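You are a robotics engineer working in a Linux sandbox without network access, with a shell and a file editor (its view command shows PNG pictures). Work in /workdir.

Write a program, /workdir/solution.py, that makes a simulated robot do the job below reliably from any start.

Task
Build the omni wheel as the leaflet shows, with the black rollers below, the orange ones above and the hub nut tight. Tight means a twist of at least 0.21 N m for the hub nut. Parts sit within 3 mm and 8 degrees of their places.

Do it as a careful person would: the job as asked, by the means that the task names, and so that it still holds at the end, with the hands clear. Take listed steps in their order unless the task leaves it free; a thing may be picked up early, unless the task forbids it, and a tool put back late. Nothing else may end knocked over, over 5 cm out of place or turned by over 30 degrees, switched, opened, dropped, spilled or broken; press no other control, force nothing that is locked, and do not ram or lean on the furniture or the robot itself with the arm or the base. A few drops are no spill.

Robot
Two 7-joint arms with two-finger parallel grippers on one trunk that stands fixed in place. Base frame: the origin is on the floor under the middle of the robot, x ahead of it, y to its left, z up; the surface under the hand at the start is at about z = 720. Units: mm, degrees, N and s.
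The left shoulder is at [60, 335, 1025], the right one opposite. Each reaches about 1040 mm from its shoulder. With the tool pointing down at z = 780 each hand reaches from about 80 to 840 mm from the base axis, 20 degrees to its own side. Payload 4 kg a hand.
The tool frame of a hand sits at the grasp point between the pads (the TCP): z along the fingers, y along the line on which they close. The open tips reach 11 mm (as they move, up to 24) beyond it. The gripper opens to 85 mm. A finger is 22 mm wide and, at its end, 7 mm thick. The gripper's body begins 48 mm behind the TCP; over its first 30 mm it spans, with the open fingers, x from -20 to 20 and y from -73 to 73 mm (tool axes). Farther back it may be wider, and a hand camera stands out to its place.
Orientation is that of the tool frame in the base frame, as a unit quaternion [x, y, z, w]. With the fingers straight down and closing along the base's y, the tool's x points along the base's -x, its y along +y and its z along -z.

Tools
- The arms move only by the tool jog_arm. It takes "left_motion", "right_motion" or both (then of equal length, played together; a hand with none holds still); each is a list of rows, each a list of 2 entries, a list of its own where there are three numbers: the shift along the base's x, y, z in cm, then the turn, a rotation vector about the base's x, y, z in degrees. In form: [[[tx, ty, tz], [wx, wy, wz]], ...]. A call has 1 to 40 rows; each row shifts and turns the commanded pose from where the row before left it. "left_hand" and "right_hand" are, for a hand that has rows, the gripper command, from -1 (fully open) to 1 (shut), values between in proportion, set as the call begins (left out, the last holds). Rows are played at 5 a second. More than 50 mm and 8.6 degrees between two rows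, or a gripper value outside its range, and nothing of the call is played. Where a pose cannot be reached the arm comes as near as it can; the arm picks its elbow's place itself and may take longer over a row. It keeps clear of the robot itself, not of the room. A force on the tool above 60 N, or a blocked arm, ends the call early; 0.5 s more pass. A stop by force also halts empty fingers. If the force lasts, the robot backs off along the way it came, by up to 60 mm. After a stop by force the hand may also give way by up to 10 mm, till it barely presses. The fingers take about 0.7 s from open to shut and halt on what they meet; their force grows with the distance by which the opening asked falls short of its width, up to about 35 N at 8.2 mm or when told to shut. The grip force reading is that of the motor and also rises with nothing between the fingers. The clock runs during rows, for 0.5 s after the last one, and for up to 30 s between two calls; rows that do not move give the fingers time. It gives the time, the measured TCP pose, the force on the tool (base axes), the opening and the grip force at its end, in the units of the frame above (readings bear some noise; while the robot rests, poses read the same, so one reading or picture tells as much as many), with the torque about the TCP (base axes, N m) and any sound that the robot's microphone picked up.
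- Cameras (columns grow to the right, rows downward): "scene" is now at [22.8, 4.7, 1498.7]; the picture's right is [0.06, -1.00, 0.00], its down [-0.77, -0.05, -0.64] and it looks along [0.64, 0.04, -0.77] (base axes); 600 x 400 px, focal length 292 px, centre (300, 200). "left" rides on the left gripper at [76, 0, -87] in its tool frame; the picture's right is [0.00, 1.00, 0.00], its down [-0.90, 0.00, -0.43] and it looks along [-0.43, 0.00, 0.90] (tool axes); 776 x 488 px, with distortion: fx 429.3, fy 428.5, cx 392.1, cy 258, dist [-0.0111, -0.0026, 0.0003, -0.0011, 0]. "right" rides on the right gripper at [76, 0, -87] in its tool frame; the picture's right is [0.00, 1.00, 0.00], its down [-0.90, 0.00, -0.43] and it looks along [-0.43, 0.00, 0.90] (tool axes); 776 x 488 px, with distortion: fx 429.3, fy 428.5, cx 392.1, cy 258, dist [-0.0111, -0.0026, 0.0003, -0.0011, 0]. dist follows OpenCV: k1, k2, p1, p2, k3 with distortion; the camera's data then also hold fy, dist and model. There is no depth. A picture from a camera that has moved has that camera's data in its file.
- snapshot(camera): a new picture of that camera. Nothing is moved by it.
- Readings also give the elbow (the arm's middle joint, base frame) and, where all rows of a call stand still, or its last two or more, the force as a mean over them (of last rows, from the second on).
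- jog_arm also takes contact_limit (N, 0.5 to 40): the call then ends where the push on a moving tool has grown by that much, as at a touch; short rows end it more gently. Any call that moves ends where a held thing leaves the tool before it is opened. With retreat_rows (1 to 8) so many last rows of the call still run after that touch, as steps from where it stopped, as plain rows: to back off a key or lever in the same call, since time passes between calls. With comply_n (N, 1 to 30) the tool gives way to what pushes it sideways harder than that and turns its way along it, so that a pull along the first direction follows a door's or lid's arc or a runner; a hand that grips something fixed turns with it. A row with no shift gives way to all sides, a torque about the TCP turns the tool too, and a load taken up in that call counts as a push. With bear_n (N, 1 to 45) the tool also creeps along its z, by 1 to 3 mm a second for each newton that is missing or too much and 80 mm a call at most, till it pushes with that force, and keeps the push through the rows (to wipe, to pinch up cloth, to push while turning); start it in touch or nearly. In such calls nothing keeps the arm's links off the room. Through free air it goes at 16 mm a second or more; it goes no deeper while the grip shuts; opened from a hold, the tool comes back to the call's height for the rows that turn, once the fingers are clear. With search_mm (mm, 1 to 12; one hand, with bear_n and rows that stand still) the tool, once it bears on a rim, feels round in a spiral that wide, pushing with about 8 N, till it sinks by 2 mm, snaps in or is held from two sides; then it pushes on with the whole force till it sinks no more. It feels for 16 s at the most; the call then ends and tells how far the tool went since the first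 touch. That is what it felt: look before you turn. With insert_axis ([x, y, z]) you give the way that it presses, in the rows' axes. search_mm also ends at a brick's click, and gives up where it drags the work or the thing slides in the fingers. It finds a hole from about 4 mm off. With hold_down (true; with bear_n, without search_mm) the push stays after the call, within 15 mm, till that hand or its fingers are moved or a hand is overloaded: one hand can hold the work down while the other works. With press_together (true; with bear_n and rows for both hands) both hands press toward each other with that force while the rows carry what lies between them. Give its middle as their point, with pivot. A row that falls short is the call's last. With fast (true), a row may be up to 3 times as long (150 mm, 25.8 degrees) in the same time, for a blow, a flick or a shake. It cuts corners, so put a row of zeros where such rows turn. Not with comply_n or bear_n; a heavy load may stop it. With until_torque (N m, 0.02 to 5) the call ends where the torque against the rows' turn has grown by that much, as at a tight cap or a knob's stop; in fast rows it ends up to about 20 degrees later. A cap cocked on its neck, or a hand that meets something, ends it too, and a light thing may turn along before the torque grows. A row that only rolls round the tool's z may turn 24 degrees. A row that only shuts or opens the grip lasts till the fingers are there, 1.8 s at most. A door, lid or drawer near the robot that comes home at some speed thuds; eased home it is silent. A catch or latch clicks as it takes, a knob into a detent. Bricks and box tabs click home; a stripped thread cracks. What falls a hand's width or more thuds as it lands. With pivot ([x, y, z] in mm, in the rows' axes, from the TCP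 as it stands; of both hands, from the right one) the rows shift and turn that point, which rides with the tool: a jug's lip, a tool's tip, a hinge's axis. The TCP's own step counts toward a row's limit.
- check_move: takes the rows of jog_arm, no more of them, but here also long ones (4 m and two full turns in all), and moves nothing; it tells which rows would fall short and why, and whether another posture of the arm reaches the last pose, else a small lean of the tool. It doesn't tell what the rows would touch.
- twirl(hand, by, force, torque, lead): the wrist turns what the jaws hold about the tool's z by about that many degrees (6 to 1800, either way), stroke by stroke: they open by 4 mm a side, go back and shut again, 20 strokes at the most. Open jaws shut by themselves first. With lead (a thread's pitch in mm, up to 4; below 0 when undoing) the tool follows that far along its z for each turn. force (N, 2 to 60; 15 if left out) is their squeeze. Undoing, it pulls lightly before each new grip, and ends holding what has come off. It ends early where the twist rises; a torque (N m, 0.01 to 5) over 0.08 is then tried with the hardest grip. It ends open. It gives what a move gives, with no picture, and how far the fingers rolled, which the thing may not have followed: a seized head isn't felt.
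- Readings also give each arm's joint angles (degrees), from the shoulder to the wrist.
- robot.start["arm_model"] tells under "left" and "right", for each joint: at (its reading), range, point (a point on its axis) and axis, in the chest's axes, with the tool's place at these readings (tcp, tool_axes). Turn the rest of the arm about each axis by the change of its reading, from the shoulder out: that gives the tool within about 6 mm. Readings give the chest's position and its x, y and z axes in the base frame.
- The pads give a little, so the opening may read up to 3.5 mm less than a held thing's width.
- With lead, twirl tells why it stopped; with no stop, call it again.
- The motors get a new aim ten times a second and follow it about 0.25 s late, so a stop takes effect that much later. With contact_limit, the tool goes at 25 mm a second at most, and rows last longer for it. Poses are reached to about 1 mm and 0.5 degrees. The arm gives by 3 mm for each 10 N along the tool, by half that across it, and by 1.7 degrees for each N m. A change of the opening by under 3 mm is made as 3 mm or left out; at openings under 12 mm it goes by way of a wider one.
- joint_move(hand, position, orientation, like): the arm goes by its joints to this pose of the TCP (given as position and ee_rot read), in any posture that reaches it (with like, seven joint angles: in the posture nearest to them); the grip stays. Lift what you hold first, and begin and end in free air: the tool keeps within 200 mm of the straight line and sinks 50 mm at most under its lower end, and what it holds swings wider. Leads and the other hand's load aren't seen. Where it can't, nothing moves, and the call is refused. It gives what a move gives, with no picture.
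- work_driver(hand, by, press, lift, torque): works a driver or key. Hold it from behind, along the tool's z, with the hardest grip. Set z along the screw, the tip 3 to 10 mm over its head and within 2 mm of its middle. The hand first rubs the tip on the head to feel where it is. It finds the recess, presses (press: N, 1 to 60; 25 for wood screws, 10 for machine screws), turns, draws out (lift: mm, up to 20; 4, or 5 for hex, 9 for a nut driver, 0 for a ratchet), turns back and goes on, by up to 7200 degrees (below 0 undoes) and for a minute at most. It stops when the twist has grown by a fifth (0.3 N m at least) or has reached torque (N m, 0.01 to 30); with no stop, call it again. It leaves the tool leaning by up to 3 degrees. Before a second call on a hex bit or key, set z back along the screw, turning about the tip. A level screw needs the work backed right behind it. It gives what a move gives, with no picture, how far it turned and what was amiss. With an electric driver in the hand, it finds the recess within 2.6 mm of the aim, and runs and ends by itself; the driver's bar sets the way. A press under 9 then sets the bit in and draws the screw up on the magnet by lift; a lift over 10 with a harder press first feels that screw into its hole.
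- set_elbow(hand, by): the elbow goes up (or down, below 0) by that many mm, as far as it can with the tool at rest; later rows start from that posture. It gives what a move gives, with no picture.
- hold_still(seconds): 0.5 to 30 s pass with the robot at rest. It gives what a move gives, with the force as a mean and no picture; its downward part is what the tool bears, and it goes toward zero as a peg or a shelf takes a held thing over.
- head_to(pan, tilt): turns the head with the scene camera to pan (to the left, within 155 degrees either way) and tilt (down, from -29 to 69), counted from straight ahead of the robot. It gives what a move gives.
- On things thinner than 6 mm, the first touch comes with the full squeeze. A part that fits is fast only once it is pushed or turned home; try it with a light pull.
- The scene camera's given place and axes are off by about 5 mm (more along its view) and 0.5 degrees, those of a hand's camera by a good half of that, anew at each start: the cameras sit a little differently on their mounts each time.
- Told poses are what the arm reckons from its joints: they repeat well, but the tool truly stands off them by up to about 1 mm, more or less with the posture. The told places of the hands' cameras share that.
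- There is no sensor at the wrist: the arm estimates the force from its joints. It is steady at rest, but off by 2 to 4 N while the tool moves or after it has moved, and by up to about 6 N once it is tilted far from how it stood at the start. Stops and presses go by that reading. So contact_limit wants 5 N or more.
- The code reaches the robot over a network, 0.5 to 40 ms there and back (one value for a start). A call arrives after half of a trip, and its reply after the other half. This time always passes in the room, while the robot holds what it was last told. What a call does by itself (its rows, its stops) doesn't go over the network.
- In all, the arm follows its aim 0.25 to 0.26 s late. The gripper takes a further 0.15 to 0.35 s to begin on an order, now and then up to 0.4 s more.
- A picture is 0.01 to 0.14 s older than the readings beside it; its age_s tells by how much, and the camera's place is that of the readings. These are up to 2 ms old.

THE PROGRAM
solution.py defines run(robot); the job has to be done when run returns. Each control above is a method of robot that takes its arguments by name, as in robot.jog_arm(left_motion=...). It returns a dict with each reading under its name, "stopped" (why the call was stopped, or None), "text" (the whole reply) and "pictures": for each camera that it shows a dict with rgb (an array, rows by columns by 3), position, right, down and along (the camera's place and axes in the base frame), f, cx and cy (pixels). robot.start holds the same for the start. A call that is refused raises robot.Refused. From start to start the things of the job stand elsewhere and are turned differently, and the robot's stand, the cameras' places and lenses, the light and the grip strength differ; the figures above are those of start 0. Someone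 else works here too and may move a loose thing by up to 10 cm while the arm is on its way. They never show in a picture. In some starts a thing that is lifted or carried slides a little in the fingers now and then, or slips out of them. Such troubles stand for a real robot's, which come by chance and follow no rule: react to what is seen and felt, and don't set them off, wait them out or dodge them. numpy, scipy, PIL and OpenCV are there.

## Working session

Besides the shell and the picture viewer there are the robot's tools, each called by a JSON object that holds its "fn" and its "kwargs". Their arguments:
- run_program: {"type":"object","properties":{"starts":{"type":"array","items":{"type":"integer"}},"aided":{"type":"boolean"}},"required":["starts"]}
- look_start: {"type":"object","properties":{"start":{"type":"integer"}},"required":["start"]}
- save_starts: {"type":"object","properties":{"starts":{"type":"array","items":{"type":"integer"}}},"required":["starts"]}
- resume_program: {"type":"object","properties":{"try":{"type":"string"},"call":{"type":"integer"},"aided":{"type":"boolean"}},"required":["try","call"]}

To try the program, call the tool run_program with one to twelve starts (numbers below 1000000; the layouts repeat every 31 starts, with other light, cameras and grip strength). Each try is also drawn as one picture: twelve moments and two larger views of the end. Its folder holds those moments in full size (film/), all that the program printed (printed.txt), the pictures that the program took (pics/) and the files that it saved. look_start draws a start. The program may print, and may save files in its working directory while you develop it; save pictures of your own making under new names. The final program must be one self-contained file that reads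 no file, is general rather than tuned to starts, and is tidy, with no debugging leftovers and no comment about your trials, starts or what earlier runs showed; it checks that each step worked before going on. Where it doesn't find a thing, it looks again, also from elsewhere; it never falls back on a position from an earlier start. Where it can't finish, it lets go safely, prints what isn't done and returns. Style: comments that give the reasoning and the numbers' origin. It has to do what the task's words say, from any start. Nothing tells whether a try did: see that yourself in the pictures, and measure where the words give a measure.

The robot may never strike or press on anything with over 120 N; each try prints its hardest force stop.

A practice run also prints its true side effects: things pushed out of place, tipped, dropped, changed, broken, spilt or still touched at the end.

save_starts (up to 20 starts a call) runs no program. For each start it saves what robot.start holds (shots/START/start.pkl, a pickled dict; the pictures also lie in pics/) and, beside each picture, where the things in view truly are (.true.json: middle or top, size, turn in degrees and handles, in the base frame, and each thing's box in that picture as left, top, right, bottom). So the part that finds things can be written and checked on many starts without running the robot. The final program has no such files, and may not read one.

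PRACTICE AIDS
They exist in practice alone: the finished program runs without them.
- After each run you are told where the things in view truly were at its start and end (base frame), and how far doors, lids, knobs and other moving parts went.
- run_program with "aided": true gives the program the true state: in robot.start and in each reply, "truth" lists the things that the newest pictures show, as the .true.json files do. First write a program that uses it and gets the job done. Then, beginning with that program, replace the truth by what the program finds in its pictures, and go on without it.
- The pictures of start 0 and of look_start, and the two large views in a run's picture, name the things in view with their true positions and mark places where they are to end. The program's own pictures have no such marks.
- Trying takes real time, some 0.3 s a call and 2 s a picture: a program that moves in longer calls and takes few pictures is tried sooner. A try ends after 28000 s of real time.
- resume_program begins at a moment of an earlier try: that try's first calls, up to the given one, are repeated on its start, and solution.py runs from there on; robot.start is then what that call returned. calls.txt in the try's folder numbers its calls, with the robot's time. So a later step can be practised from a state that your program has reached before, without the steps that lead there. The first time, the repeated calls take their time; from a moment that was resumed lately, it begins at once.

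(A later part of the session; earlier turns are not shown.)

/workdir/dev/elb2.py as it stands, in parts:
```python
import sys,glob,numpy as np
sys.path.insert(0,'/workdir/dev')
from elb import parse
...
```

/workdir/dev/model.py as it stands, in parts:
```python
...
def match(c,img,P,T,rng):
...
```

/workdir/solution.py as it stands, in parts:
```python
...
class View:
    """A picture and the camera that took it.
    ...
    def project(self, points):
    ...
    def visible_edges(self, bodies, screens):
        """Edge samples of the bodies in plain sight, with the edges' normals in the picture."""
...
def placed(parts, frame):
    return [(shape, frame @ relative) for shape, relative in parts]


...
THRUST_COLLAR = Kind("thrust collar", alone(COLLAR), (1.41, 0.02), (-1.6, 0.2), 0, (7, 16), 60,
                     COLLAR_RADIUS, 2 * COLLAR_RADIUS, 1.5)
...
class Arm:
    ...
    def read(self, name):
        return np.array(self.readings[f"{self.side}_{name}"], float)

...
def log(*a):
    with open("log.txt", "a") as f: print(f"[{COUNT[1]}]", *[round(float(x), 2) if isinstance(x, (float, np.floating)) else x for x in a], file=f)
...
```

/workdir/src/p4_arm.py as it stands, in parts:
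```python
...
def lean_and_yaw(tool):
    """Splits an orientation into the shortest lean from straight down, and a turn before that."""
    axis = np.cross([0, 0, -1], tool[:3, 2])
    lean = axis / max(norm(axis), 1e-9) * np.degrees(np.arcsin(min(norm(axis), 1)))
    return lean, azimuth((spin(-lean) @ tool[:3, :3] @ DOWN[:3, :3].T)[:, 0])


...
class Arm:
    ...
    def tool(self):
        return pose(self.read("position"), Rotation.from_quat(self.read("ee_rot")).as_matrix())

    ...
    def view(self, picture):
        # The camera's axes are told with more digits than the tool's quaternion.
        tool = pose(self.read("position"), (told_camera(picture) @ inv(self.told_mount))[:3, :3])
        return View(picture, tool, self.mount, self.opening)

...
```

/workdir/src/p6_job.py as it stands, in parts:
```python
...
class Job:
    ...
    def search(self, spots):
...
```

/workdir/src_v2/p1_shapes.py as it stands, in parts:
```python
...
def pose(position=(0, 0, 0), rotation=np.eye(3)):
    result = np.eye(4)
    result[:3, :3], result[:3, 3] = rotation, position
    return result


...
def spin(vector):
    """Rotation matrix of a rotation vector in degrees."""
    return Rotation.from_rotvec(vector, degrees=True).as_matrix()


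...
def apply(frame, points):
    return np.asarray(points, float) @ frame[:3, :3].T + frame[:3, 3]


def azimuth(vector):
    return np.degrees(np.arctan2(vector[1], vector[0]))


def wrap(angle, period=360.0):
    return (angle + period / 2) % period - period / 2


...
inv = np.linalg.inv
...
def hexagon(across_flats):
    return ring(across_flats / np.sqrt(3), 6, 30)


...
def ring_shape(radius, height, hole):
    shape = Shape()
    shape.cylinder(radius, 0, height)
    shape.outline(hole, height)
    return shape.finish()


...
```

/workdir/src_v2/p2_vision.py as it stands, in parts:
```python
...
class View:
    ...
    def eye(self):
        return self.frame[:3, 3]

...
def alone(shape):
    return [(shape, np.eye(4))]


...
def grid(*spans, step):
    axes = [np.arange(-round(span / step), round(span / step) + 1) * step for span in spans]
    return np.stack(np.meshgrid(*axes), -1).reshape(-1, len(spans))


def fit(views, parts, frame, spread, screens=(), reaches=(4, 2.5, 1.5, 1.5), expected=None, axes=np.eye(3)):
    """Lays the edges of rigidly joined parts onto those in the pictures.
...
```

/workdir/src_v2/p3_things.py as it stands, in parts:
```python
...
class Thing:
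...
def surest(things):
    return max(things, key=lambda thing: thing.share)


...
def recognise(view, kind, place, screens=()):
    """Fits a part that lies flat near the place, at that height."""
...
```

```bash
cd /workdir && cat src/p2_vision.py
```

```text
# ---------------------------------------------------------------- pictures

def told_camera(picture):
    axes = Rotation.from_matrix(np.c_[picture["right"], picture["down"], picture["along"]])
    return pose(picture["position"], axes.as_matrix())


class View:
    """A picture and the camera that took it.

    A hand camera is placed by the tool's pose and its measured `mount` on the tool, since
    its told place is several millimetres off.
    """

    def __init__(self, picture, tool=None, mount=None, opening=None):
        self.picture = picture
        self.rgb = np.ascontiguousarray(picture["rgb"])
        self.smooth = cv2.GaussianBlur(self.rgb.astype(np.float32), (0, 0), 0.7)
        self.frame = told_camera(picture) if tool is None else tool @ mount
        self.focal = np.array([picture["f"], picture.get("fy", picture["f"])])
        self.centre = np.array([picture["cx"], picture["cy"]]) - 0.5  # pixel middles are whole numbers here
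        self.dist = np.array(picture.get("dist", np.zeros(5)), float)
        self.tool, self.opening = tool, opening
        self.fingers = []
        if tool is not None:
            shape, drawn = finger_shape(opening)
            self.fingers = [(shape, tool @ drawn)]

    @property
    def eye(self):
        return self.frame[:3, 3]

    @cached_property
    def colours(self):
        """Log red over green, log blue over green and log brightness, less those of the green mat.

        That takes out the light and the camera's colour cast.
        """
        logs = np.log(self.smooth + 8)  # 8: keeps the grain of dark pixels small
        values = np.dstack([logs[..., 0] - logs[..., 1], logs[..., 2] - logs[..., 1], logs.mean(2)])
        usual = np.array([-0.35, -0.21, 4.76])  # the mat, over many lights
        green = norm(values[..., :2] - usual[:2], axis=2) < 0.2
        return values - (np.median(values[green], 0) if green.mean() > 0.01 else usual)

    @cached_property
    def finger_mask(self):
        return self.silhouette(self.fingers)

    def silhouette(self, bodies):
        rows, columns = self.rgb.shape[:2]
        pixels = np.mgrid[2:rows:4, 2:columns:4][::-1].transpose(1, 2, 0)
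        covered = self.hidden(self.eye + 900 * self.rays(pixels), bodies).reshape(pixels.shape[:2])
        return cv2.resize(cv2.dilate(covered.astype(np.uint8), None), (columns, rows)) > 0

    def sample(self, image, points):
        """An image's values where the points (rows x columns x 3) show."""
        return cv2.remap(image.astype(np.float32), self.project(points).astype(np.float32), None, cv2.INTER_LINEAR)

    @cached_property
    def slopes(self):
        """Blurred, saturating strength (0 to 1) of edges in eight directions."""
        dx, dy = (cv2.Sobel(self.smooth, -1, *order, scale=1 / 8) for order in ((1, 0), (0, 1)))
        total = norm(np.sqrt(dx ** 2 + dy ** 2), axis=2)
        across = [norm(dx * np.cos(angle) + dy * np.sin(angle), axis=2) for angle in np.arange(8) * np.pi / 8]
        return np.stack([cv2.GaussianBlur(np.clip((total - 2) / 10, 0, 1) * (slope / (total + 1e-6)) ** 4, (0, 0), 1.0)
                         for slope in across])

    def project(self, points):
        local = (np.asarray(points, float) - self.eye) @ self.frame[:3, :3]
        depth = np.maximum(local[..., 2], 1.0)
        x, y = local[..., 0] / depth, local[..., 1] / depth
        k1, k2, p1, p2, k3 = self.dist
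        r2 = np.minimum(x * x + y * y, 2.0)  # the lens model holds within the picture only
        gain = 1 + r2 * (k1 + r2 * (k2 + r2 * k3))
        return np.stack([x * gain + 2 * p1 * x * y + p2 * (r2 + 2 * x * x),
                         y * gain + p1 * (r2 + 2 * y * y) + 2 * p2 * x * y], -1) * self.focal + self.centre

    def rays(self, pixels):
        matrix = np.array([[self.focal[0], 0, self.centre[0]], [0, self.focal[1], self.centre[1]], [0, 0, 1]])
        flat = cv2.undistortPoints(np.array(pixels, float).reshape(-1, 1, 2), matrix, self.dist).reshape(-1, 2)
        return np.c_[flat, np.ones(len(flat))] @ self.frame[:3, :3].T

    def on_level(self, pixels, z):
        """Where the pixels' rays meet the level plane at height z."""
        rays = self.rays(pixels)
        return self.eye + rays * ((z - self.eye[2]) / np.minimum(rays[:, 2], -1e-3))[:, None]

    def within(self, pixels, margin=4):
        size = np.array(self.rgb.shape[1::-1])
        return ((pixels > margin) & (pixels < size - 1 - margin)).all(-1)

    def hidden(self, points, bodies):
        result = np.zeros(len(points), bool)
        for shape, frame in bodies:
            back = inv(frame)
            result[~result] = shape.hides(apply(back, points[~result]), apply(back, self.eye))
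        return result

    def shows(self, points, screens):
        result = self.within(self.project(points))
        result[result] = ~self.hidden(points[result], [*self.fingers, *screens])
        return result

    def visible_edges(self, bodies, screens):
        """Edge samples of the bodies in plain sight, with the edges' normals in the picture."""
        points, tangents = [], []
        for shape, frame in bodies:
            local, along = shape.edges(apply(inv(frame), self.eye))
            points.append(apply(frame, local))
            tangents.append(along @ frame[:3, :3].T)
        points, tangents = np.vstack(points), np.vstack(tangents)
        pixels = self.project(points)
        along = self.project(points + tangents) - pixels
        length = norm(along, axis=1)
        keep = self.shows(points, [*bodies, *screens]) & (length > 0.3 * np.median(length))  # not seen end on
        return points[keep], along[keep, ::-1] * [1, -1] / length[keep, None]

    def nearest_edges(self, pixels, normals, reach):
        """Offset (px) along each normal to the best colour step within reach, and a weight for it."""
        steps = np.arange(-reach - 1.5, reach + 1.51, 0.5)
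        sideways = normals[:, ::-1] * [1, -1]
        spots = (pixels[:, None, None] + normals[:, None, None] * steps[:, None, None]
                 + sideways[:, None, None] * np.array([-1.2, 0, 1.2])[:, None])
        spots = spots.reshape(len(pixels), -1, 2).astype(np.float32)
        colours = cv2.remap(self.smooth, spots, None, cv2.INTER_CUBIC, borderMode=cv2.BORDER_REPLICATE)
        colours = colours.reshape(len(pixels), len(steps), 3, 3).mean(2)
        slope = norm(colours[:, 2:] - colours[:, :-2], axis=2)
        before, here, after, steps = slope[:, :-2], slope[:, 1:-1], slope[:, 2:], steps[2:-2]
        merit = np.where((here >= before) & (here > after), np.sqrt(here) * np.exp(-(steps / reach) ** 2), 0)
        best = np.arange(len(pixels)), merit.argmax(1)
        bend = np.minimum(before[best] - 2 * here[best] + after[best], -1e-6)
        offsets = steps[best[1]] + np.clip(0.25 * (before[best] - after[best]) / bend, -0.25, 0.25)
        # Grain makes steps of up to 3 levels a pixel; from 13 on it is surely an edge.
        return offsets, np.clip((here[best] - 3) / 10, 0, 1) * (merit[best] > 0)

    def edge_strength(self, pixels, normals):
        layer = np.round(np.arctan2(normals[:, 1], normals[:, 0]) / np.pi * 8).astype(int) % 8
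        spots = np.clip(np.round(pixels).astype(int), 0, np.array(self.rgb.shape[1::-1]) - 1)
        return self.slopes[layer, spots[..., 1], spots[..., 0]]


def placed(parts, frame):
    return [(shape, frame @ relative) for shape, relative in parts]


def alone(shape):
    return [(shape, np.eye(4))]


def search(view, parts, trials, moves, screens=()):
    """Tries the parts' edges in all trial poses, each at all moves (n x 3); returns the best pose."""
    best, best_score = trials[0], 0.0
    for trial in trials:
        points, normals = view.visible_edges(placed(parts, trial), screens)
        if len(points) < 20:
            continue
        stride = 1 + len(points) // 300
        scores = view.edge_strength(view.project(points[::stride] + moves[:, None]), normals[::stride]).mean(1)
        if scores.max() > best_score:
            best, best_score = shift(*moves[scores.argmax()]) @ trial, scores.max()
    return best


def grid(*spans, step):
    axes = [np.arange(-round(span / step), round(span / step) + 1) * step for span in spans]
    return np.stack(np.meshgrid(*axes), -1).reshape(-1, len(spans))


def fit(views, parts, frame, spread, screens=(), reaches=(4, 2.5, 1.5, 1.5), expected=None, axes=np.eye(3)):
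    """Lays the edges of rigidly joined parts onto those in the pictures.

    `spread` is how far the pose may be expected to differ from `expected` (else from the first
    guess): three shifts and three turns along `axes`. Returns the pose and the share of the
    visible edges that were found within a pixel.
    """
    expected = frame if expected is None else expected
    stiffness = np.diag(1 / np.array(spread, float) ** 2)
    share = 0.0
    for reach in reaches:
        rows, offsets, weights = [], [], []
        for view in views:
            points, normals = view.visible_edges(placed(parts, frame), screens)
            if len(points) < 12:
                continue
            pixels = view.project(points)
            offset, weight = view.nearest_edges(pixels, normals, reach)
            motions = [*axes.T, *(np.cross(np.radians(axis), points - frame[:3, 3]) for axis in axes.T)]
            rows.append(np.stack([((view.project(points + 0.01 * motion) - pixels) * normals).sum(1) / 0.01
                                  for motion in motions], 1))
            offsets.append(offset)
            weights.append(weight)
        if not rows:
            return frame, 0.0
        rows, offsets, weights = np.vstack(rows), np.concatenate(offsets), np.concatenate(weights)
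        strayed = np.r_[(frame[:3, 3] - expected[:3, 3]) @ axes, turn_between(expected, frame) @ axes]
        step = np.zeros(6)
        for _ in range(8):
            # Neighbouring samples err together, so each counts as good to one pixel only.
            robust = weights / (1 + ((offsets - rows @ step) / (reach / 3)) ** 2)
            step = np.linalg.solve(rows.T @ (rows * robust[:, None]) + stiffness,
                                   rows.T @ (robust * offsets) - stiffness @ strayed)
        share = np.mean((abs(offsets - rows @ step) < 1) * np.minimum(3 * weights, 1))
        frame = pose(frame[:3, 3] + axes @ step[:3], spin(axes @ step[3:]) @ frame[:3, :3])
    return frame, share


def find_mount(pictures, opening, told):
    """A hand camera's true pose on the tool, from where its own open pads show.

    The pictures are all treated as taken from one tool pose, so that only the pads agree.
    """
    pads, views = [pad_shape(opening)], [View(picture) for picture in pictures]
    # A camera is said to sit about 3 mm off, more along its view: search three to four times that.
    moves = (grid(9, 9, 0, step=0.6)[:, None] + grid(0, 0, 13, step=1.3)).reshape(-1, 3) @ told[:3, :3].T
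    scores = np.zeros(len(moves))
    for view in views:
        view.frame = told
        points, normals = view.visible_edges(pads, [])
        for some in np.array_split(np.arange(len(moves)), 20):
            scores[some] += view.edge_strength(view.project(points[::2] + moves[some, None]), normals[::2]).mean(1)
    seen, share = fit(views, pads, shift(*moves[scores.argmax()]), (20, 20, 20, 0.15, 0.15, 0.15))
    return inv(seen) @ told, share
```

```bash
cd /workdir && cat src/p3_things.py; grep -n -i -B2 -A12 "collar" src/p1_shapes.py
```

```text
# ---------------------------------------------------------------- finding things

@dataclass(frozen=True, eq=False)
class Kind:
    """A kind of part. Its frame has z up as it lies on the mat; a roller's axle is along x."""
    name: str
    parts: list       # shapes, with their poses in that frame
    colour: tuple     # middle of its colour, see View.colours
    shades: tuple     # range of its brightness
    rest: float       # height of the origin over what it lies on
    patch: tuple      # height and radius of the disc that its colour fills
    period: float     # the turn after which it looks the same; 0 if it is round
    radius: float     # of the room that it takes up on the mat
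    width: float = 0  # between the pads
    grip: float = 0   # height of the pads' lowest point over the origin

    @cached_property
    def skin(self):
        """Points just under its surface, evenly spread."""
        shape, drawn = self.parts[0]
        points = np.random.default_rng(0).uniform(shape.points.min(0) - 2, shape.points.max(0) + 2, (6000, 3))
        return apply(drawn, points[abs(shape.distance(points) + 0.8) < 0.6][:150])


# Colours are medians over pictures in all kinds of light. The pads reach 4.5 mm past a roller's
# axle; they stay just clear of the face round a hub, and of what a ring is set on.
NEUTRAL, DARK, LIGHT = (0.36, 0.2), (-2.5, -0.25), (-0.25, 0.9)
BLACK_ROLLER = Kind("black roller", [(ROLLER, turn("y", 90))], NEUTRAL, DARK, ROLLER_RADIUS, (2, 10), 180,
                    ROLLER_LENGTH / 2, 2 * ROLLER_RADIUS, -4.5)
ORANGE_ROLLER = replace(BLACK_ROLLER, name="orange roller", colour=(0.98, -0.52), shades=(-1.2, 0.6))
BASE_PLATE = Kind("spindle plate", alone(BASE), NEUTRAL, LIGHT, 0, (4, 29), 60, RIM)
MIDDLE_PLATE = Kind("middle plate", alone(MIDDLE), (-0.15, 0.71), (-1.6, 0.4), 0, (14, 40), 60,
                    RIM, 2 * HUB_RADIUS, 13.5)
COVER_PLATE = Kind("cover plate", alone(COVER), NEUTRAL, LIGHT, 0, (10, 29), 60, RIM, 2 * HUB_RADIUS, 10.6)
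THRUST_COLLAR = Kind("thrust collar", alone(COLLAR), (1.41, 0.02), (-1.6, 0.2), 0, (7, 16), 60,
                     COLLAR_RADIUS, 2 * COLLAR_RADIUS, 1.5)
HUB_NUT = Kind("hub nut", alone(NUT), NEUTRAL, DARK, 0, (10, 16), 0, NUT_RADIUS, 2 * NUT_RADIUS, 4.5)
ROLLERS, PLATES, RINGS = (BLACK_ROLLER, ORANGE_ROLLER), (MIDDLE_PLATE, COVER_PLATE), (THRUST_COLLAR, HUB_NUT)

# A part that is really there shows two thirds or more of its edges, a wrong pose hardly half.
FOUND = 0.55
FILLS = []  # DEBUG


@dataclass(eq=False)
class Thing:
    kind: Kind
    frame: np.ndarray
    share: float = 1.0  # of its edges that were found

    @property
    def place(self):
        return self.frame[:3, 3]

    @property
    def bodies(self):
        return placed(self.kind.parts, self.frame)

    def overlaps(self, other):
        return norm(self.place[:2] - other.place[:2]) < 0.8 * (self.kind.patch[1] + other.kind.patch[1])

    def turned_like(self, frame):
        """Of the frames that describe this thing equally well, the one nearest to the given frame."""
        angle = azimuth(frame[:3, 0] @ self.frame[:3, :3])
        return self.frame @ turn("z", angle - (wrap(angle, self.kind.period) if self.kind.period else 0))


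def surest(things):
    return max(things, key=lambda thing: thing.share)


def coloured(view, kind, slack=0.0):
    """The pixels of a kind's colour. The nearest other one (orange, red) lies 0.7 away, the mat 0.41 from neutral."""
    tint, shade = norm(view.colours[..., :2] - kind.colour, axis=2), view.colours[..., 2]
    return ((tint < (0.17 if kind.colour == NEUTRAL else 0.33)) & ~view.finger_mask
            & (shade > kind.shades[0] - slack) & (shade < kind.shades[1] + slack))


def patches(view, kind, level, covered):
    """Places over the given level where the kind's colour fills a disc of its size, outside the covered pixels."""
    scale, half = 1.5, 260  # a map of 1.5 mm cells that holds all that a hand camera sees sharply enough
    height, radius = kind.patch
    middle = view.on_level([view.centre], level + kind.rest + height)[0]
    plan = middle + grid(half * scale, half * scale, 0, step=scale).reshape(2 * half + 1, -1, 3)
    disc = cv2.getStructuringElement(cv2.MORPH_ELLIPSE, (2 * round(radius / scale) + 1,) * 2)
    filled = cv2.filter2D(view.sample(coloured(view, kind) & ~covered, plan), -1, disc / disc.sum())
    filled = cv2.GaussianBlur(filled, (0, 0), radius / scale / 3)
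    peaks = (filled > 0.4) & (filled >= cv2.dilate(filled, np.ones_like(disc)))
    return plan[peaks][np.argsort(-filled[peaks])] - [0, 0, height]


def fit_part(views, kind, frame, spread, screens, **options):
    """Fits a part by its edges. In clutter there are edges everywhere, so its colour has to be there too."""
    frame, share = fit(views, kind.parts, frame, spread, screens, **options)
    skin = apply(frame, kind.skin)
    # Close to the hand, its shadow falls unevenly on a part and on the mat, hence the slack.
    shown = np.concatenate([view.sample(coloured(view, kind, slack=0.45), skin[None])[0][view.shows(skin, screens)]
                            for view in views])
    filled = shown.sum() / max(len(shown), 30)
    FILLS.append(filled)  # DEBUG
    return Thing(kind, frame, share * min(filled / (0.8 if kind in ROLLERS else 0.6), 1))  # the others have holes


def recognise(view, kind, place, screens=()):
    """Fits a part that lies flat near the place, at that height."""
    angles = np.arange(0, kind.period, kind.period / 15) if kind.period else [0]
    reach = 3 + kind.patch[1] / 4  # how far a patch's middle strays through shading and slant
    frame = search(view, kind.parts, [shift(*place) @ turn("z", angle) for angle in angles],
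                   grid(reach, reach, 0, step=reach / 8), screens)
    return fit_part([view], kind, frame, (5, 5, 1, 0.2, 0.2, 10 if kind.period else 0.01), screens)


def refit(views, thing, screens):
    """Fits a part that may lean, starting from a pose that is a few millimetres and degrees off."""
    kind = thing.kind
    frame = search(views[0], kind.parts, [thing.frame], grid(3, 3, 0, step=0.5), screens)
    spread = (3, 3, 2, 0.01 if kind in ROLLERS else 5, 5, 8 if kind.period else 0.01)
    return fit_part(views, kind, frame, spread, screens, reaches=(7, 5, 4, 2.5, 1.5, 1.5), axes=frame[:3, :3])


def right_way_up(kind, frame):
    """A roller is the same when spun on its axle, a ring when turned over."""
    if kind in ROLLERS:
        return frame @ turn("x", -np.degrees(np.arctan2(frame[2, 1], frame[2, 2])))
    if kind in RINGS and frame[2, 2] < 0:
        return frame @ shift(z=kind.parts[0][0].points[:, 2].max()) @ turn("x", 180)
    return frame


def locate(views, kind, spot, screens, alike):
    """Finds a part that has tumbled and lies anyhow, within 90 mm of a spot on the mat.

    Random poses are bred until the part's skin falls on its colour in all views, leaving out the
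    known bodies of that colour (`alike`). The edges then decide between the best places.
    """
    random = np.random.default_rng(0)
    masks = [(coloured(view, kind) & ~view.silhouette(alike)).astype(np.float32) for view in views]

    def merits(places, turns, blur):
        points = places[:, None] + kind.skin @ turns.transpose(0, 2, 1)
        inside = sum(view.sample(cv2.GaussianBlur(mask, (0, 0), blur), points).mean(1)
                     for view, mask in zip(views, masks))
        sunk = np.maximum(spot[2] - 1 - points[..., 2].min(1), 0)
        return inside - 0.05 * sunk - (kind in PLATES) * (turns[:, 2, 2] < 0.3)

    places = spot + random.uniform((-90, -90, 0), (90, 90, STUD_TOP + 5), (20000, 3))
    turns = Rotation.random(len(places), random).as_matrix()
    first = merits(places, turns, 8)
    things = []
    for _ in range(5):
        best = np.argsort(-first)[:40]
        best = best[norm(places[best] - places[best[0]], axis=1) < kind.radius]
        first[norm(places - places[best[0]], axis=1) < 0.7 * kind.radius] = -np.inf
        some_places, some_turns = places[best], turns[best]
        for step in np.geomspace(6, 0.4, 14):
            parents = random.integers(len(some_places), size=600)
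            some_places = some_places[parents] + random.normal(0, step / 2, (600, 3))
            some_turns = spin(random.normal(0, np.degrees(step / kind.radius), (600, 3))) @ some_turns[parents]
            best = np.argsort(-merits(some_places, some_turns, 1 + step))[:30]
            some_places, some_turns = some_places[best], some_turns[best]
        frame = right_way_up(kind, pose(some_places[0], some_turns[0]))
        yaws = range(0, 60, 10) if kind is THRUST_COLLAR else [0]  # its outline does not tell its hexagon's turn
        things += [refit(views, Thing(kind, frame @ turn("z", yaw)), screens) for yaw in yaws]
    return surest(things)
172-SLOT_RADIUS = 40.0                        # of the rollers' axles from the wheel's axis
173-HALF_GAP, RIM, POST_INSIDE = 13.6, 48.6, 33.0
174:BASE_HEIGHT, MIDDLE_HEIGHT, COVER_HEIGHT, COLLAR_HEIGHT, NUT_HEIGHT = 14.4, 24.6, 15.9, 8.6, 13.8
175-SHAFT_TOP, STUD_TOP = 61.6, 73.5
176-SLOT_DEPTH = 5.5
177-ROLLER_RADIUS, PIN_RADIUS = 9.6, 1.5
178:HUB_RADIUS, COLLAR_RADIUS, NUT_RADIUS = 14.0, 15.9, 15.65
179-ROLLER_LENGTH = 36.0                      # over its pins
180-TAN30 = np.tan(np.radians(30))
181-
182-
183-def on_rim(across):
184-    return np.sqrt(RIM ** 2 - across ** 2), across
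185-
186-
187-def add_posts(shape, first_gap, z0, z1):
188-    """Six posts, each with two slots; drawn per half post as (radial, across the gap)."""
189-    inner, outer, back = 37.6, 42.4, 18.6
190-    halves = [([(POST_INSIDE, HALF_GAP), (inner, HALF_GAP), (inner, inner * TAN30),
--
275-BASE, JIG, MIDDLE, ROLLER = base_shape(), jig_shape(), middle_shape(), roller_shape()
276-COVER = plate_shape(COVER_HEIGHT, 9.6, 30).finish()
277:COLLAR = ring_shape(COLLAR_RADIUS, COLLAR_HEIGHT, hexagon(14.5))
278-NUT = ring_shape(NUT_RADIUS, NUT_HEIGHT, ring(4.0, 16))
279-
280-
281-def tip_reach(opening):
282-    """How far the fingertips stand beyond the TCP: they swing on links of 57.5 mm, from 11 to 24."""
283-    return np.sqrt(57.5 ** 2 - (opening / 2 - 5.7) ** 2) - 33.0
284-
285-
286-def pad_shape(opening):
287-    """Both pads (22 x 37.5 x 6.6, round corners), and the pose of that drawing in the tool frame."""
288-    shape, tip = Shape(), tip_reach(opening)
289-    corner = [(5.5, tip - 5.5) + turned((5.5, 0), angle) for angle in np.linspace(0, 90, 6)]
```

```bash
cd /workdir && sed -n 1,215p src/p1_shapes.py
```

```text
# ---------------------------------------------------------------- poses

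def turn(axis, degrees):
    """Pose that turns about the x, y or z axis."""
    return pose(rotation=Rotation.from_euler(axis, degrees, degrees=True).as_matrix())


def pose(position=(0, 0, 0), rotation=np.eye(3)):
    result = np.eye(4)
    result[:3, :3], result[:3, 3] = rotation, position
    return result


def shift(x=0.0, y=0.0, z=0.0):
    return pose((x, y, z))


def up(by, frame):
    return shift(z=by) @ frame


def upright(frame):
    return shift(*frame[:3, 3]) @ turn("z", azimuth(frame[:, 0]))


def spin(vector):
    """Rotation matrix of a rotation vector in degrees."""
    return Rotation.from_rotvec(vector, degrees=True).as_matrix()


def turn_between(start, end):
    """Rotation vector (base axes, degrees) from one pose's orientation to another's."""
    return Rotation.from_matrix(end[:3, :3] @ start[:3, :3].T).as_rotvec(degrees=True)


def apply(frame, points):
    return np.asarray(points, float) @ frame[:3, :3].T + frame[:3, 3]


def azimuth(vector):
    return np.degrees(np.arctan2(vector[1], vector[0]))


def wrap(angle, period=360.0):
    return (angle + period / 2) % period - period / 2


def tilt(frame):
    return np.degrees(np.arccos(np.clip(frame[2, 2], -1, 1)))


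inv = np.linalg.inv
norm = np.linalg.norm


# ---------------------------------------------------------------- shapes

def ring(radius, corners, first=0.0):
    angles = np.radians(first + np.arange(corners) * 360 / corners)
    return radius * np.c_[np.cos(angles), np.sin(angles)]


def hexagon(across_flats):
    return ring(across_flats / np.sqrt(3), 6, 30)


def oblong(x0, x1, y0, y1):
    return np.array([(x0, y0), (x1, y0), (x1, y1), (x0, y1)], float)


def turned(polygon, degrees):
    return np.asarray(polygon, float) @ turn("z", degrees)[:2, :2].T


class Shape:
    """A union of convex prisms along z, with points sampled on the edges that a camera sees."""

    SPACING = 1.5  # between edge samples: about 5 px at working distance

    def __init__(self):
        self.solids, self.corners, self.samples, self.lathes = [], [], [], []

    def line(self, start, end, sides=np.zeros((2, 3))):
        """An edge; `sides` are the two directions off it, to test whether it is buried."""
        start, end = np.array(start, float), np.array(end, float)
        length = norm(end - start)
        count = max(1, round(length / self.SPACING))
        for t in (np.arange(count) + 0.5) / count:
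            self.samples.append([start + t * (end - start), (end - start) / length, *sides])

    def outline(self, polygon, z):
        for start, end in zip(polygon, np.roll(polygon, -1, 0)):
            self.line([*start, z], [*end, z])

    def solid(self, polygon, z0, z1):
        """A prism that hides things but has no edges of its own."""
        polygon = np.array(polygon, float)
        if cv2.contourArea(polygon.astype(np.float32), True) < 0:
            polygon = polygon[::-1]
        sides = np.roll(polygon, -1, 0) - polygon
        normals = np.c_[sides[:, 1], -sides[:, 0], np.zeros(len(sides))] / norm(sides, axis=1)[:, None]
        walls = np.c_[normals, (normals[:, :2] * polygon).sum(1)]
        self.solids.append(np.r_[walls, [[0, 0, 1, z1], [0, 0, -1, -z0]]])
        self.corners += [(*corner, z) for corner in polygon for z in (z0, z1)]
        return polygon, sides, normals

    def prism(self, polygon, z0, z1):
        polygon, sides, normals = self.solid(polygon, z0, z1)
        for i, corner in enumerate(polygon):
            for z in (z0, z1):
                self.line([*corner, z], [*(corner + sides[i]), z], [normals[i], (0, 0, 1)])
            if normals[i] @ normals[i - 1] < 0.9:  # a real corner, not a step along a curve
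                off = inv([normals[i, :2], normals[i - 1, :2]]).T
                self.line([*corner, z0], [*corner, z1], np.c_[off, [0, 0]])

    def cylinder(self, radius, z0, z1, corners=48):
        self.prism(ring(radius, corners), z0, z1)
        heights = np.linspace(z0 + 0.7, z1 - 0.7, max(2, round((z1 - z0) / self.SPACING)))
        self.lathes.append((heights, np.full(len(heights), radius)))

    def finish(self):
        """Drops edges that lie inside the union or on a flat face of it."""
        self.planes = np.vstack(self.solids).astype(np.float32)
        self.first = np.cumsum([0] + [len(solid) for solid in self.solids[:-1]])
        points, tangents, one, other = np.array(self.samples, float).reshape(-1, 4, 3).transpose(1, 0, 2)
        filled = sum((self.distance(points + 0.25 * (a * one + b * other)) < 0.02).astype(int)
                     for a in (-1, 1) for b in (-1, 1))
        real = (filled % 2 == 1) | ~one.any(1)
        self.points, self.tangents = points[real], tangents[real]
        corners = np.vstack(self.corners)
        self.middle = (corners.min(0) + corners.max(0)) / 2
        self.radius = norm(corners - self.middle, axis=1).max()
        return self

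    def distance(self, points):
        """A lower bound of each point's distance from the shape; below zero inside."""
        beyond = points @ self.planes[:, :3].T - self.planes[:, 3]
        return np.maximum.reduceat(beyond, self.first, axis=1).min(1)

    def hides(self, points, eye):
        """Which lines of sight from the points to the eye run through the shape."""
        sight, normals = eye - points, self.planes[:, :3].T
        near = norm(np.cross(sight, eye - self.middle), axis=1) < self.radius * norm(sight, axis=1)
        room = self.planes[:, 3] - 0.15 - points[near].astype(np.float32) @ normals  # 0.15: not by their own face
        rate = sight[near].astype(np.float32) @ normals
        rate[rate == 0] = 1e-9
        crossing = room / rate
        enter = np.maximum.reduceat(np.where(rate < 0, crossing, 0), self.first, axis=1)
        leave = np.minimum.reduceat(np.where(rate > 0, crossing, 1), self.first, axis=1)
        near[near] = (leave > np.maximum(enter, 0)).any(1)
        return near

    def edges(self, eye):
        """Edge samples and tangents, with the outlines of round faces as seen from the eye."""
        points, tangents = [self.points], [self.tangents]
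        for z, radius in self.lathes:
            cosine = (radius + np.gradient(radius, z) * (eye[2] - z)) / np.hypot(*eye[:2])
            if abs(cosine).max() < 1:
                for side in (-1, 1):
                    angle = np.arctan2(eye[1], eye[0]) + side * np.arccos(cosine)
                    contour = np.c_[radius * np.cos(angle), radius * np.sin(angle), z]
                    along = np.gradient(contour, axis=0)
                    points.append(contour)
                    tangents.append(along / norm(along, axis=1)[:, None])
        return np.vstack(points), np.vstack(tangents)


# The kit's dimensions were measured in close pictures from all sides, scaled by the
# mat's 50 mm grid; they are good to about 0.1 mm. Each part has its origin in the middle
# of its underside and a flat of its hexagon toward x; a roller has its axle along z.
SLOT_RADIUS = 40.0                        # of the rollers' axles from the wheel's axis
HALF_GAP, RIM, POST_INSIDE = 13.6, 48.6, 33.0
BASE_HEIGHT, MIDDLE_HEIGHT, COVER_HEIGHT, COLLAR_HEIGHT, NUT_HEIGHT = 14.4, 24.6, 15.9, 8.6, 13.8
SHAFT_TOP, STUD_TOP = 61.6, 73.5
SLOT_DEPTH = 5.5
ROLLER_RADIUS, PIN_RADIUS = 9.6, 1.5
HUB_RADIUS, COLLAR_RADIUS, NUT_RADIUS = 14.0, 15.9, 15.65
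ROLLER_LENGTH = 36.0                      # over its pins
TAN30 = np.tan(np.radians(30))


def on_rim(across):
    return np.sqrt(RIM ** 2 - across ** 2), across


def add_posts(shape, first_gap, z0, z1):
    """Six posts, each with two slots; drawn per half post as (radial, across the gap)."""
    inner, outer, back = 37.6, 42.4, 18.6
    halves = [([(POST_INSIDE, HALF_GAP), (inner, HALF_GAP), (inner, inner * TAN30),
                (POST_INSIDE, POST_INSIDE * TAN30)], z1),
              ([(outer, HALF_GAP), on_rim(HALF_GAP), on_rim(18.7), (outer, 23.75)], z1),
              ([(inner, back), (outer, back), (outer, 23.75), on_rim(RIM / 2), (inner, inner * TAN30)], z1),
              (oblong(inner, outer, HALF_GAP, back), z1 - SLOT_DEPTH)]
    for gap in range(first_gap, 360, 60):
        for side in (1, -1):
            for polygon, top in halves:
                shape.prism(turned(np.array(polygon) * [1, side], gap), z0, top)


def add_spokes(shape, first, length, z0, z1):
    for angle in range(first, 360, 60):
        shape.prism(turned(oblong(25, length, -5.5, 5.5), angle), z0, z1)


def add_caps(shape, first):
    """The six feet with which a plate closes the slots below it."""
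    half = 30 - np.degrees(np.arcsin(HALF_GAP / RIM))
    arc = [turned((RIM, 0), angle) for angle in np.linspace(-half, half, 6)]
    corner = turned((POST_INSIDE, HALF_GAP), -30)
    for angle in range(first, 360, 60):
        shape.prism(turned([corner, *arc, corner * [1, -1]], angle), 0, 6.9)


def base_shape():
```

```bash
cd /workdir && sed -n 215,330p src/p1_shapes.py | head -66; cat > dev/collar.py <<'EOF'
import sys, glob, pickle, re
sys.path.insert(0, '/workdir')
import numpy as np, cv2
import solution as S
def load(p):
    d = pickle.load(open(p, 'rb'))
    rgb = cv2.imdecode(d['png'], 1)
    pic = dict(rgb=rgb, f=d['focal'][0], fy=d['focal'][1], cx=d['centre'][0]+.5, cy=d['centre'][1]+.5, dist=d['dist'])
    v = S.View(pic, d['tool'], S.inv(d['tool']) @ d['frame'], d['opening'])
    return v, d['groups']
def cases():
    for r in sorted(glob.glob('/workdir/runs/01[89]_*') + glob.glob('/workdir/runs/02[04-9]_*')):
        try: lines = open(r + '/log.txt').read().splitlines()
        except FileNotFoundError: continue
        on = False; out = []
        for l in lines:
            if ' pick ' in l:
                if on: break
                on = 'thrust' in l
            if on and (' seen ' in l or ' held ' in l):
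                n = int(re.match(r'\[(\d+)\]', l).group(1))
                out.append(f"{r}/v{n:03d}_{'pick' if ' seen ' in l else 'hover'}.pkl")
        if len(out) >= 3: yield r.split('/')[-1], out
if __name__ == '__main__':
    tiles = []
    for name, files in list(cases())[::4]:
        col = []
        for f in files[:3]:
            v, g = load(f)
            c = v.project(S.apply(g[0][0], [0, 0, 8.6])).astype(int)
            im = v.rgb.astype(float); im = (255 * np.clip(im / np.percentile(im, 99.5), 0, 1) ** .6).astype(np.uint8)
            t = cv2.resize(im[c[1]-45:c[1]+45, c[0]-45:c[0]+45], None, fx=3, fy=3, interpolation=cv2.INTER_CUBIC)
            pts, _ = v.visible_edges(S.placed(S.THRUST_COLLAR.parts, g[0][0]), [])
            for p in (v.project(pts) - (c - 45) + .5) * 3 - .5: cv2.circle(t, (int(round(p[0])), int(round(p[1]))), 1, (0, 255, 255), -1)
            col.append(t)
        tiles.append(np.vstack(col))
    cv2.imwrite('/tmp/a.png', np.hstack(tiles)[:, :, ::-1])
EOF
python3 dev/collar.py
```

```text
def base_shape():
    shape = Shape()
    shape.cylinder(29.45, 0, 3.7, 96)
    shape.cylinder(HUB_RADIUS, 3.7, 12.6)
    shape.solid(ring(12.3, 24), 12.6, BASE_HEIGHT)  # the hub's chamfered top
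    shape.prism(hexagon(14), BASE_HEIGHT, SHAFT_TOP)
    shape.cylinder(3.2, SHAFT_TOP, STUD_TOP, 16)
    add_spokes(shape, 0, 36, 0, 3.7)
    add_posts(shape, 30, 0, BASE_HEIGHT)
    return shape.finish()


def jig_shape():
    """The wooden blocks round the base: one behind each post, and one in two of the gaps."""
    shape = Shape()
    for angle in range(0, 360, 60):
        shape.prism(turned(oblong(50.2, 58.3, -7.05, 7.05), angle), 0, 7)
    for angle in (90, 270):
        shape.prism(turned(oblong(51.4, 58.3, -9.1, 9.1), angle), 0, 7)
    return shape.finish()


def plate_shape(height, disc_top, first_cap):
    shape = Shape()
    shape.cylinder(29.45, 7, disc_top, 96)
    shape.cylinder(HUB_RADIUS, 0, height)
    shape.outline(hexagon(14.5), height)
    add_spokes(shape, first_cap, 46, 6.9, disc_top)
    add_caps(shape, first_cap)
    return shape


def middle_shape():
    shape = plate_shape(MIDDLE_HEIGHT, 10.6, 0)
    add_spokes(shape, 30, 36, 7, 10.6)
    add_posts(shape, 0, 10.2, MIDDLE_HEIGHT)
    return shape.finish()


def ring_shape(radius, height, hole):
    shape = Shape()
    shape.cylinder(radius, 0, height)
    shape.outline(hole, height)
    return shape.finish()


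def roller_shape():
    shape = Shape()
    half, end_radius = 13.0, 7.9
    z = np.linspace(-half, half, 19)
    radius = ROLLER_RADIUS - (ROLLER_RADIUS - end_radius) * (z / half) ** 2
    for i in range(0, 18, 3):
        shape.solid(ring(min(radius[i], radius[i + 3]), 24), max(z[i] - 0.2, -half), min(z[i + 3] + 0.2, half))
    shape.lathes.append((z[1:-1], radius[1:-1]))
    for side in (1, -1):
        shape.outline(ring(end_radius, 32), side * half)
        shape.cylinder(PIN_RADIUS, *sorted([side * half, side * ROLLER_LENGTH / 2]), 12)
    return shape.finish()


BASE, JIG, MIDDLE, ROLLER = base_shape(), jig_shape(), middle_shape(), roller_shape()
COVER = plate_shape(COVER_HEIGHT, 9.6, 30).finish()
COLLAR = ring_shape(COLLAR_RADIUS, COLLAR_HEIGHT, hexagon(14.5))
NUT = ring_shape(NUT_RADIUS, NUT_HEIGHT, ring(4.0, 16))
```

View /tmp/a.png

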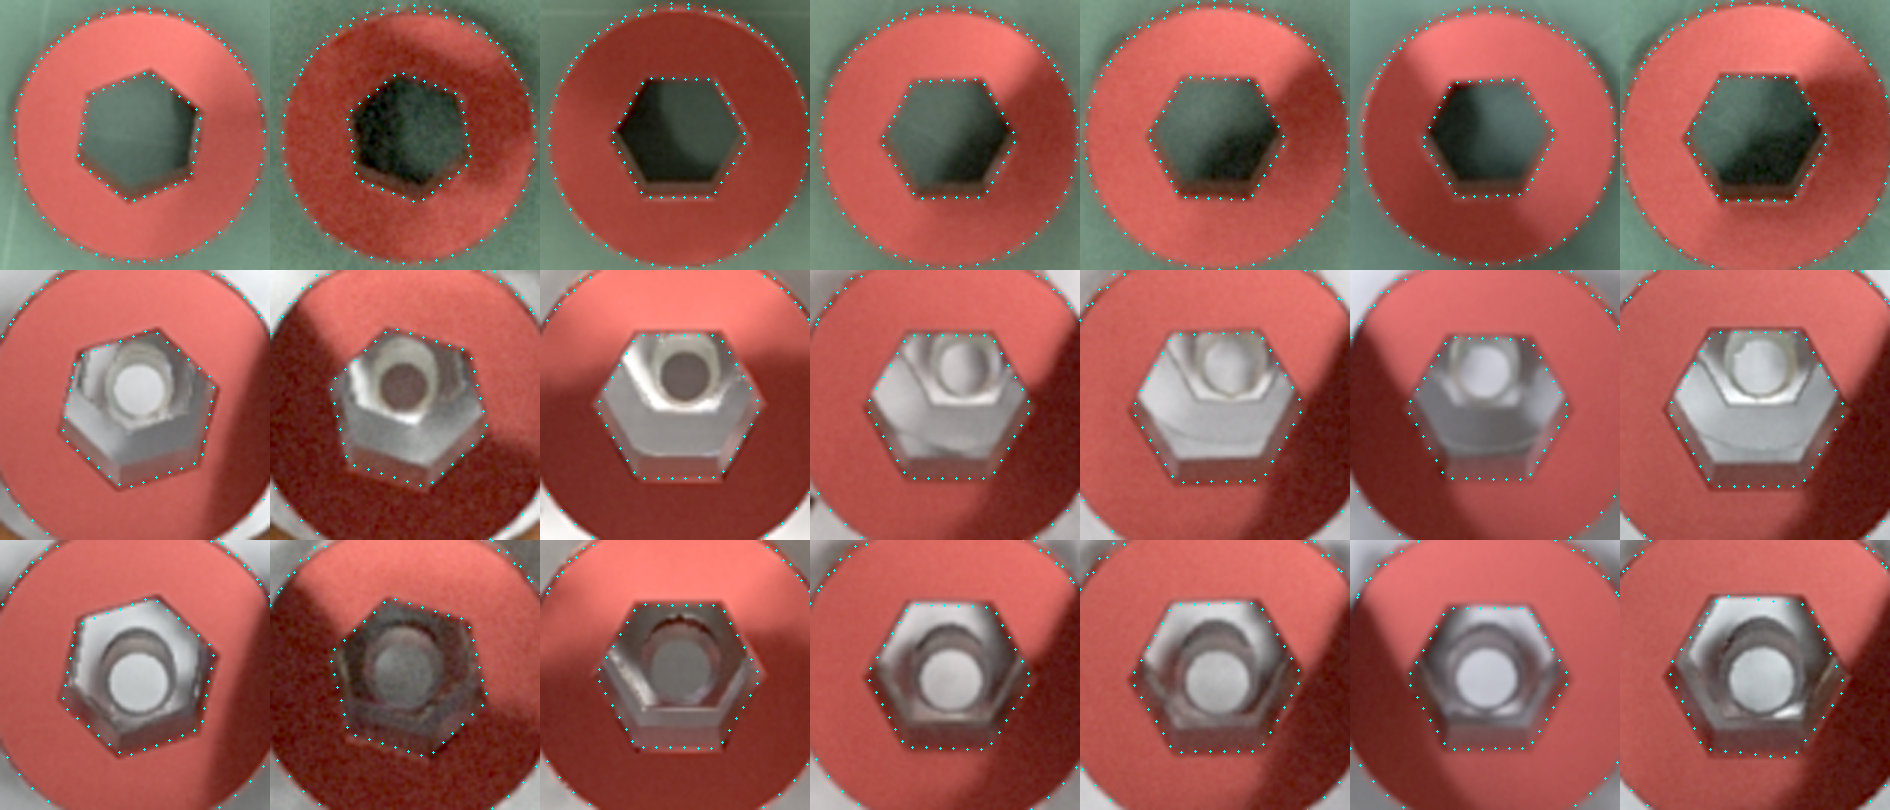

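```bash
cd /workdir && cat > dev/collar2.py <<'EOF'
import sys
sys.path.insert(0, '/workdir/dev')
from collar import *
from dataclasses import replace
from itertools import product
from scipy.spatial.transform import Rotation
data = []
for name, files in cases():
    vs = [load(f) for f in files[:3]]
    data.append((name, vs))
def held(kind, view, expected, spread_yaw=5, use_search=True):
    closing = view.tool[:3, 1]
    axes = Rotation.align_vectors([closing, [0, 0, 1]], np.eye(3)[1:], [np.inf, 1])[0].as_matrix()
    trials = [S.pose(expected[:3, 3], S.spin([0, 0, yaw]) @ expected[:3, :3]) for yaw in np.arange(-7.5, 8, 2.5)]
    found = S.search(view, kind.parts, trials, (S.grid(4, 0, 4, step=0.5) + [0, 0, 3]) @ view.tool[:3, :3].T)
    spread = (4, 0.3, 2, 0.5, 0.3, spread_yaw)
    return S.surest(S.Thing(kind, *S.fit([view], kind.parts, g, spread, expected=expected, axes=axes)) for g in ((expected, found) if use_search else (expected,)))
for af, R in [(14.5, 15.9), (14.7, 15.9), (14.9, 15.9), (15.1, 15.9), (15.3, 15.9), (14.9, 16.0)]:
    kind = replace(S.THRUST_COLLAR, parts=S.alone(S.ring_shape(R, 8.6, S.hexagon(af))))
    rows = []
    for name, vs in data:
        v0, g0 = vs[0]
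        seen = S.recognise(v0, kind, g0[0][0][:3, 3])
        y0 = S.wrap(S.azimuth(seen.frame[:, 0]), 60)
        old0 = S.wrap(S.azimuth(g0[0][0][:, 0]), 60)
        # in hand: yaw relative to the tool, against the relation at the pick
        rel0 = S.azimuth(seen.frame[:, 0]) - S.lean_and_yaw(v0.tool)[1]
        ys = []; sh = []
        for v, g in vs[1:]:
            f = g[0][0]
            d = S.wrap(S.azimuth(f[:, 0]) - S.lean_and_yaw(v.tool)[1] - rel0, 60)
            exp = S.pose(f[:3, 3], S.spin([0, 0, -d]) @ f[:3, :3])
            h = held(kind, v, exp)
            ys.append(S.wrap(S.azimuth(h.frame[:, 0]) - S.lean_and_yaw(v.tool)[1] - rel0, 60)); sh.append(h.share)
        rows.append([y0, *ys, ys[1] - ys[0], seen.share, *sh])
    rows = np.array(rows)
    print(af, R, 'median |yaw| pick, h1, h2, h2-h1', np.median(abs(rows[:, :4]), 0), 'rms h2-h1', np.sqrt((rows[:, 3] ** 2).mean()).round(2), 'max', abs(rows[:, 3]).max().round(2), 'shares', rows[:, 4:].mean(0))
    if af in (14.5, 14.9): print(rows[:, :3].T.round(1))
EOF
python3 dev/collar2.py
```

```text
14.5 15.9 median |yaw| pick, h1, h2, h2-h1 [0.46 0.93 1.67 1.57] rms h2-h1 2.5 max 5.84 shares [0.89 0.8  0.81]
[[ 0.6 -0.7 -0.4  0.6 -0.4  2.2  0.4  0.5  0.  -0.1  1.1 -0.7 -0.2 -1.1 -0.2 -0.3 -1.7  0.5 -1.   0.6  0.4 -0.5  0.1 -0.7  0. ]
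 [ 0.4  5.4 -0.7 -4.4  3.2 -5.3  3.9  0.8  0.7  0.9 -1.7  0.4 -0.8  1.8  1.   0.5  2.7 -0.4  0.6 -1.3 -2.7  0.8  0.2  2.6 -0.3]
 [ 0.1  5.1  2.7  0.5  3.8 -1.7  1.6  0.8 -0.7  3.1 -3.2  1.8 -2.   1.2 -1.5  1.7  1.2 -3.   2.4 -1.6 -0.1  0.8 -0.1 -2.7 -6.1]]
14.7 15.9 median |yaw| pick, h1, h2, h2-h1 [0.69 1.71 1.95 1.32] rms h2-h1 2.22 max 5.54 shares [0.87 0.83 0.83]
14.9 15.9 median |yaw| pick, h1, h2, h2-h1 [0.92 1.57 1.44 1.57] rms h2-h1 2.13 max 4.56 shares [0.82 0.84 0.84]
[[ 0.2 -6.1  0.6  4.8  4.  -1.2  2.8  0.2 -1.7  6.   3.4 -1.  -0.3 -2.9  0.8  0.4 -0.9  0.9 -0.5  0.8  1.4 -0.1  2.3 -0.1 -0.5]
 [-2.2  9.3 -1.  -6.  -0.1 -1.7  3.2 -1.5 -0.1 -1.6 -2.   0.5 -1.9  4.7  1.6  0.7  0.9 -4.3  0.2 -0.1 -3.9  0.9 -2.6  1.  -1.8]
 [-3.6  6.9  2.  -2.   0.1 -0.8  0.6  0.5 -0.9 -2.1 -0.8  0.4 -1.8  6.7 -1.9  1.2  1.4 -1.4 -0.6 -1.7 -2.   0.5  2.  -2.   0.5]]
15.1 15.9 median |yaw| pick, h1, h2, h2-h1 [1.42 2.32 2.55 0.78] rms h2-h1 1.84 max 5.03 shares [0.79 0.84 0.84]
15.3 15.9 median |yaw| pick, h1, h2, h2-h1 [2.44 2.52 2.59 0.89] rms h2-h1 1.49 max 3.22 shares [0.75 0.82 0.84]
14.9 16.0 median |yaw| pick, h1, h2, h2-h1 [0.65 1.52 1.42 1.44] rms h2-h1 2.33 max 4.64 shares [0.84 0.83 0.84]
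[[ 0.4 -5.8 -0.7  0.1  2.7 -1.2  1.6  0.1  3.   4.6  3.5 -0.4 -0.6 -2.7  0.4  0.5 -1.1  0.9 -0.6  0.8  1.  -0.2 -0.5 -0.4 -0.3]
 [-0.7  9.1 -0.2 -2.8  1.  -2.6  3.5 -0.8 -3.7 -0.6 -2.5 -0.3 -1.5  4.1  0.4  1.2  0.3  1.9  1.  -0.4 -3.1  1.5 -1.   2.  -2.9]
 [-2.1  6.8  3.  -1.9  1.1 -0.7  1.2  0.6  0.8 -0.6 -0.8 -0.4 -1.4  5.5 -1.7  2.1  1.5 -2.8  0.8 -1.3 -1.5  0.1  3.3 -2.4  0.3]]
```

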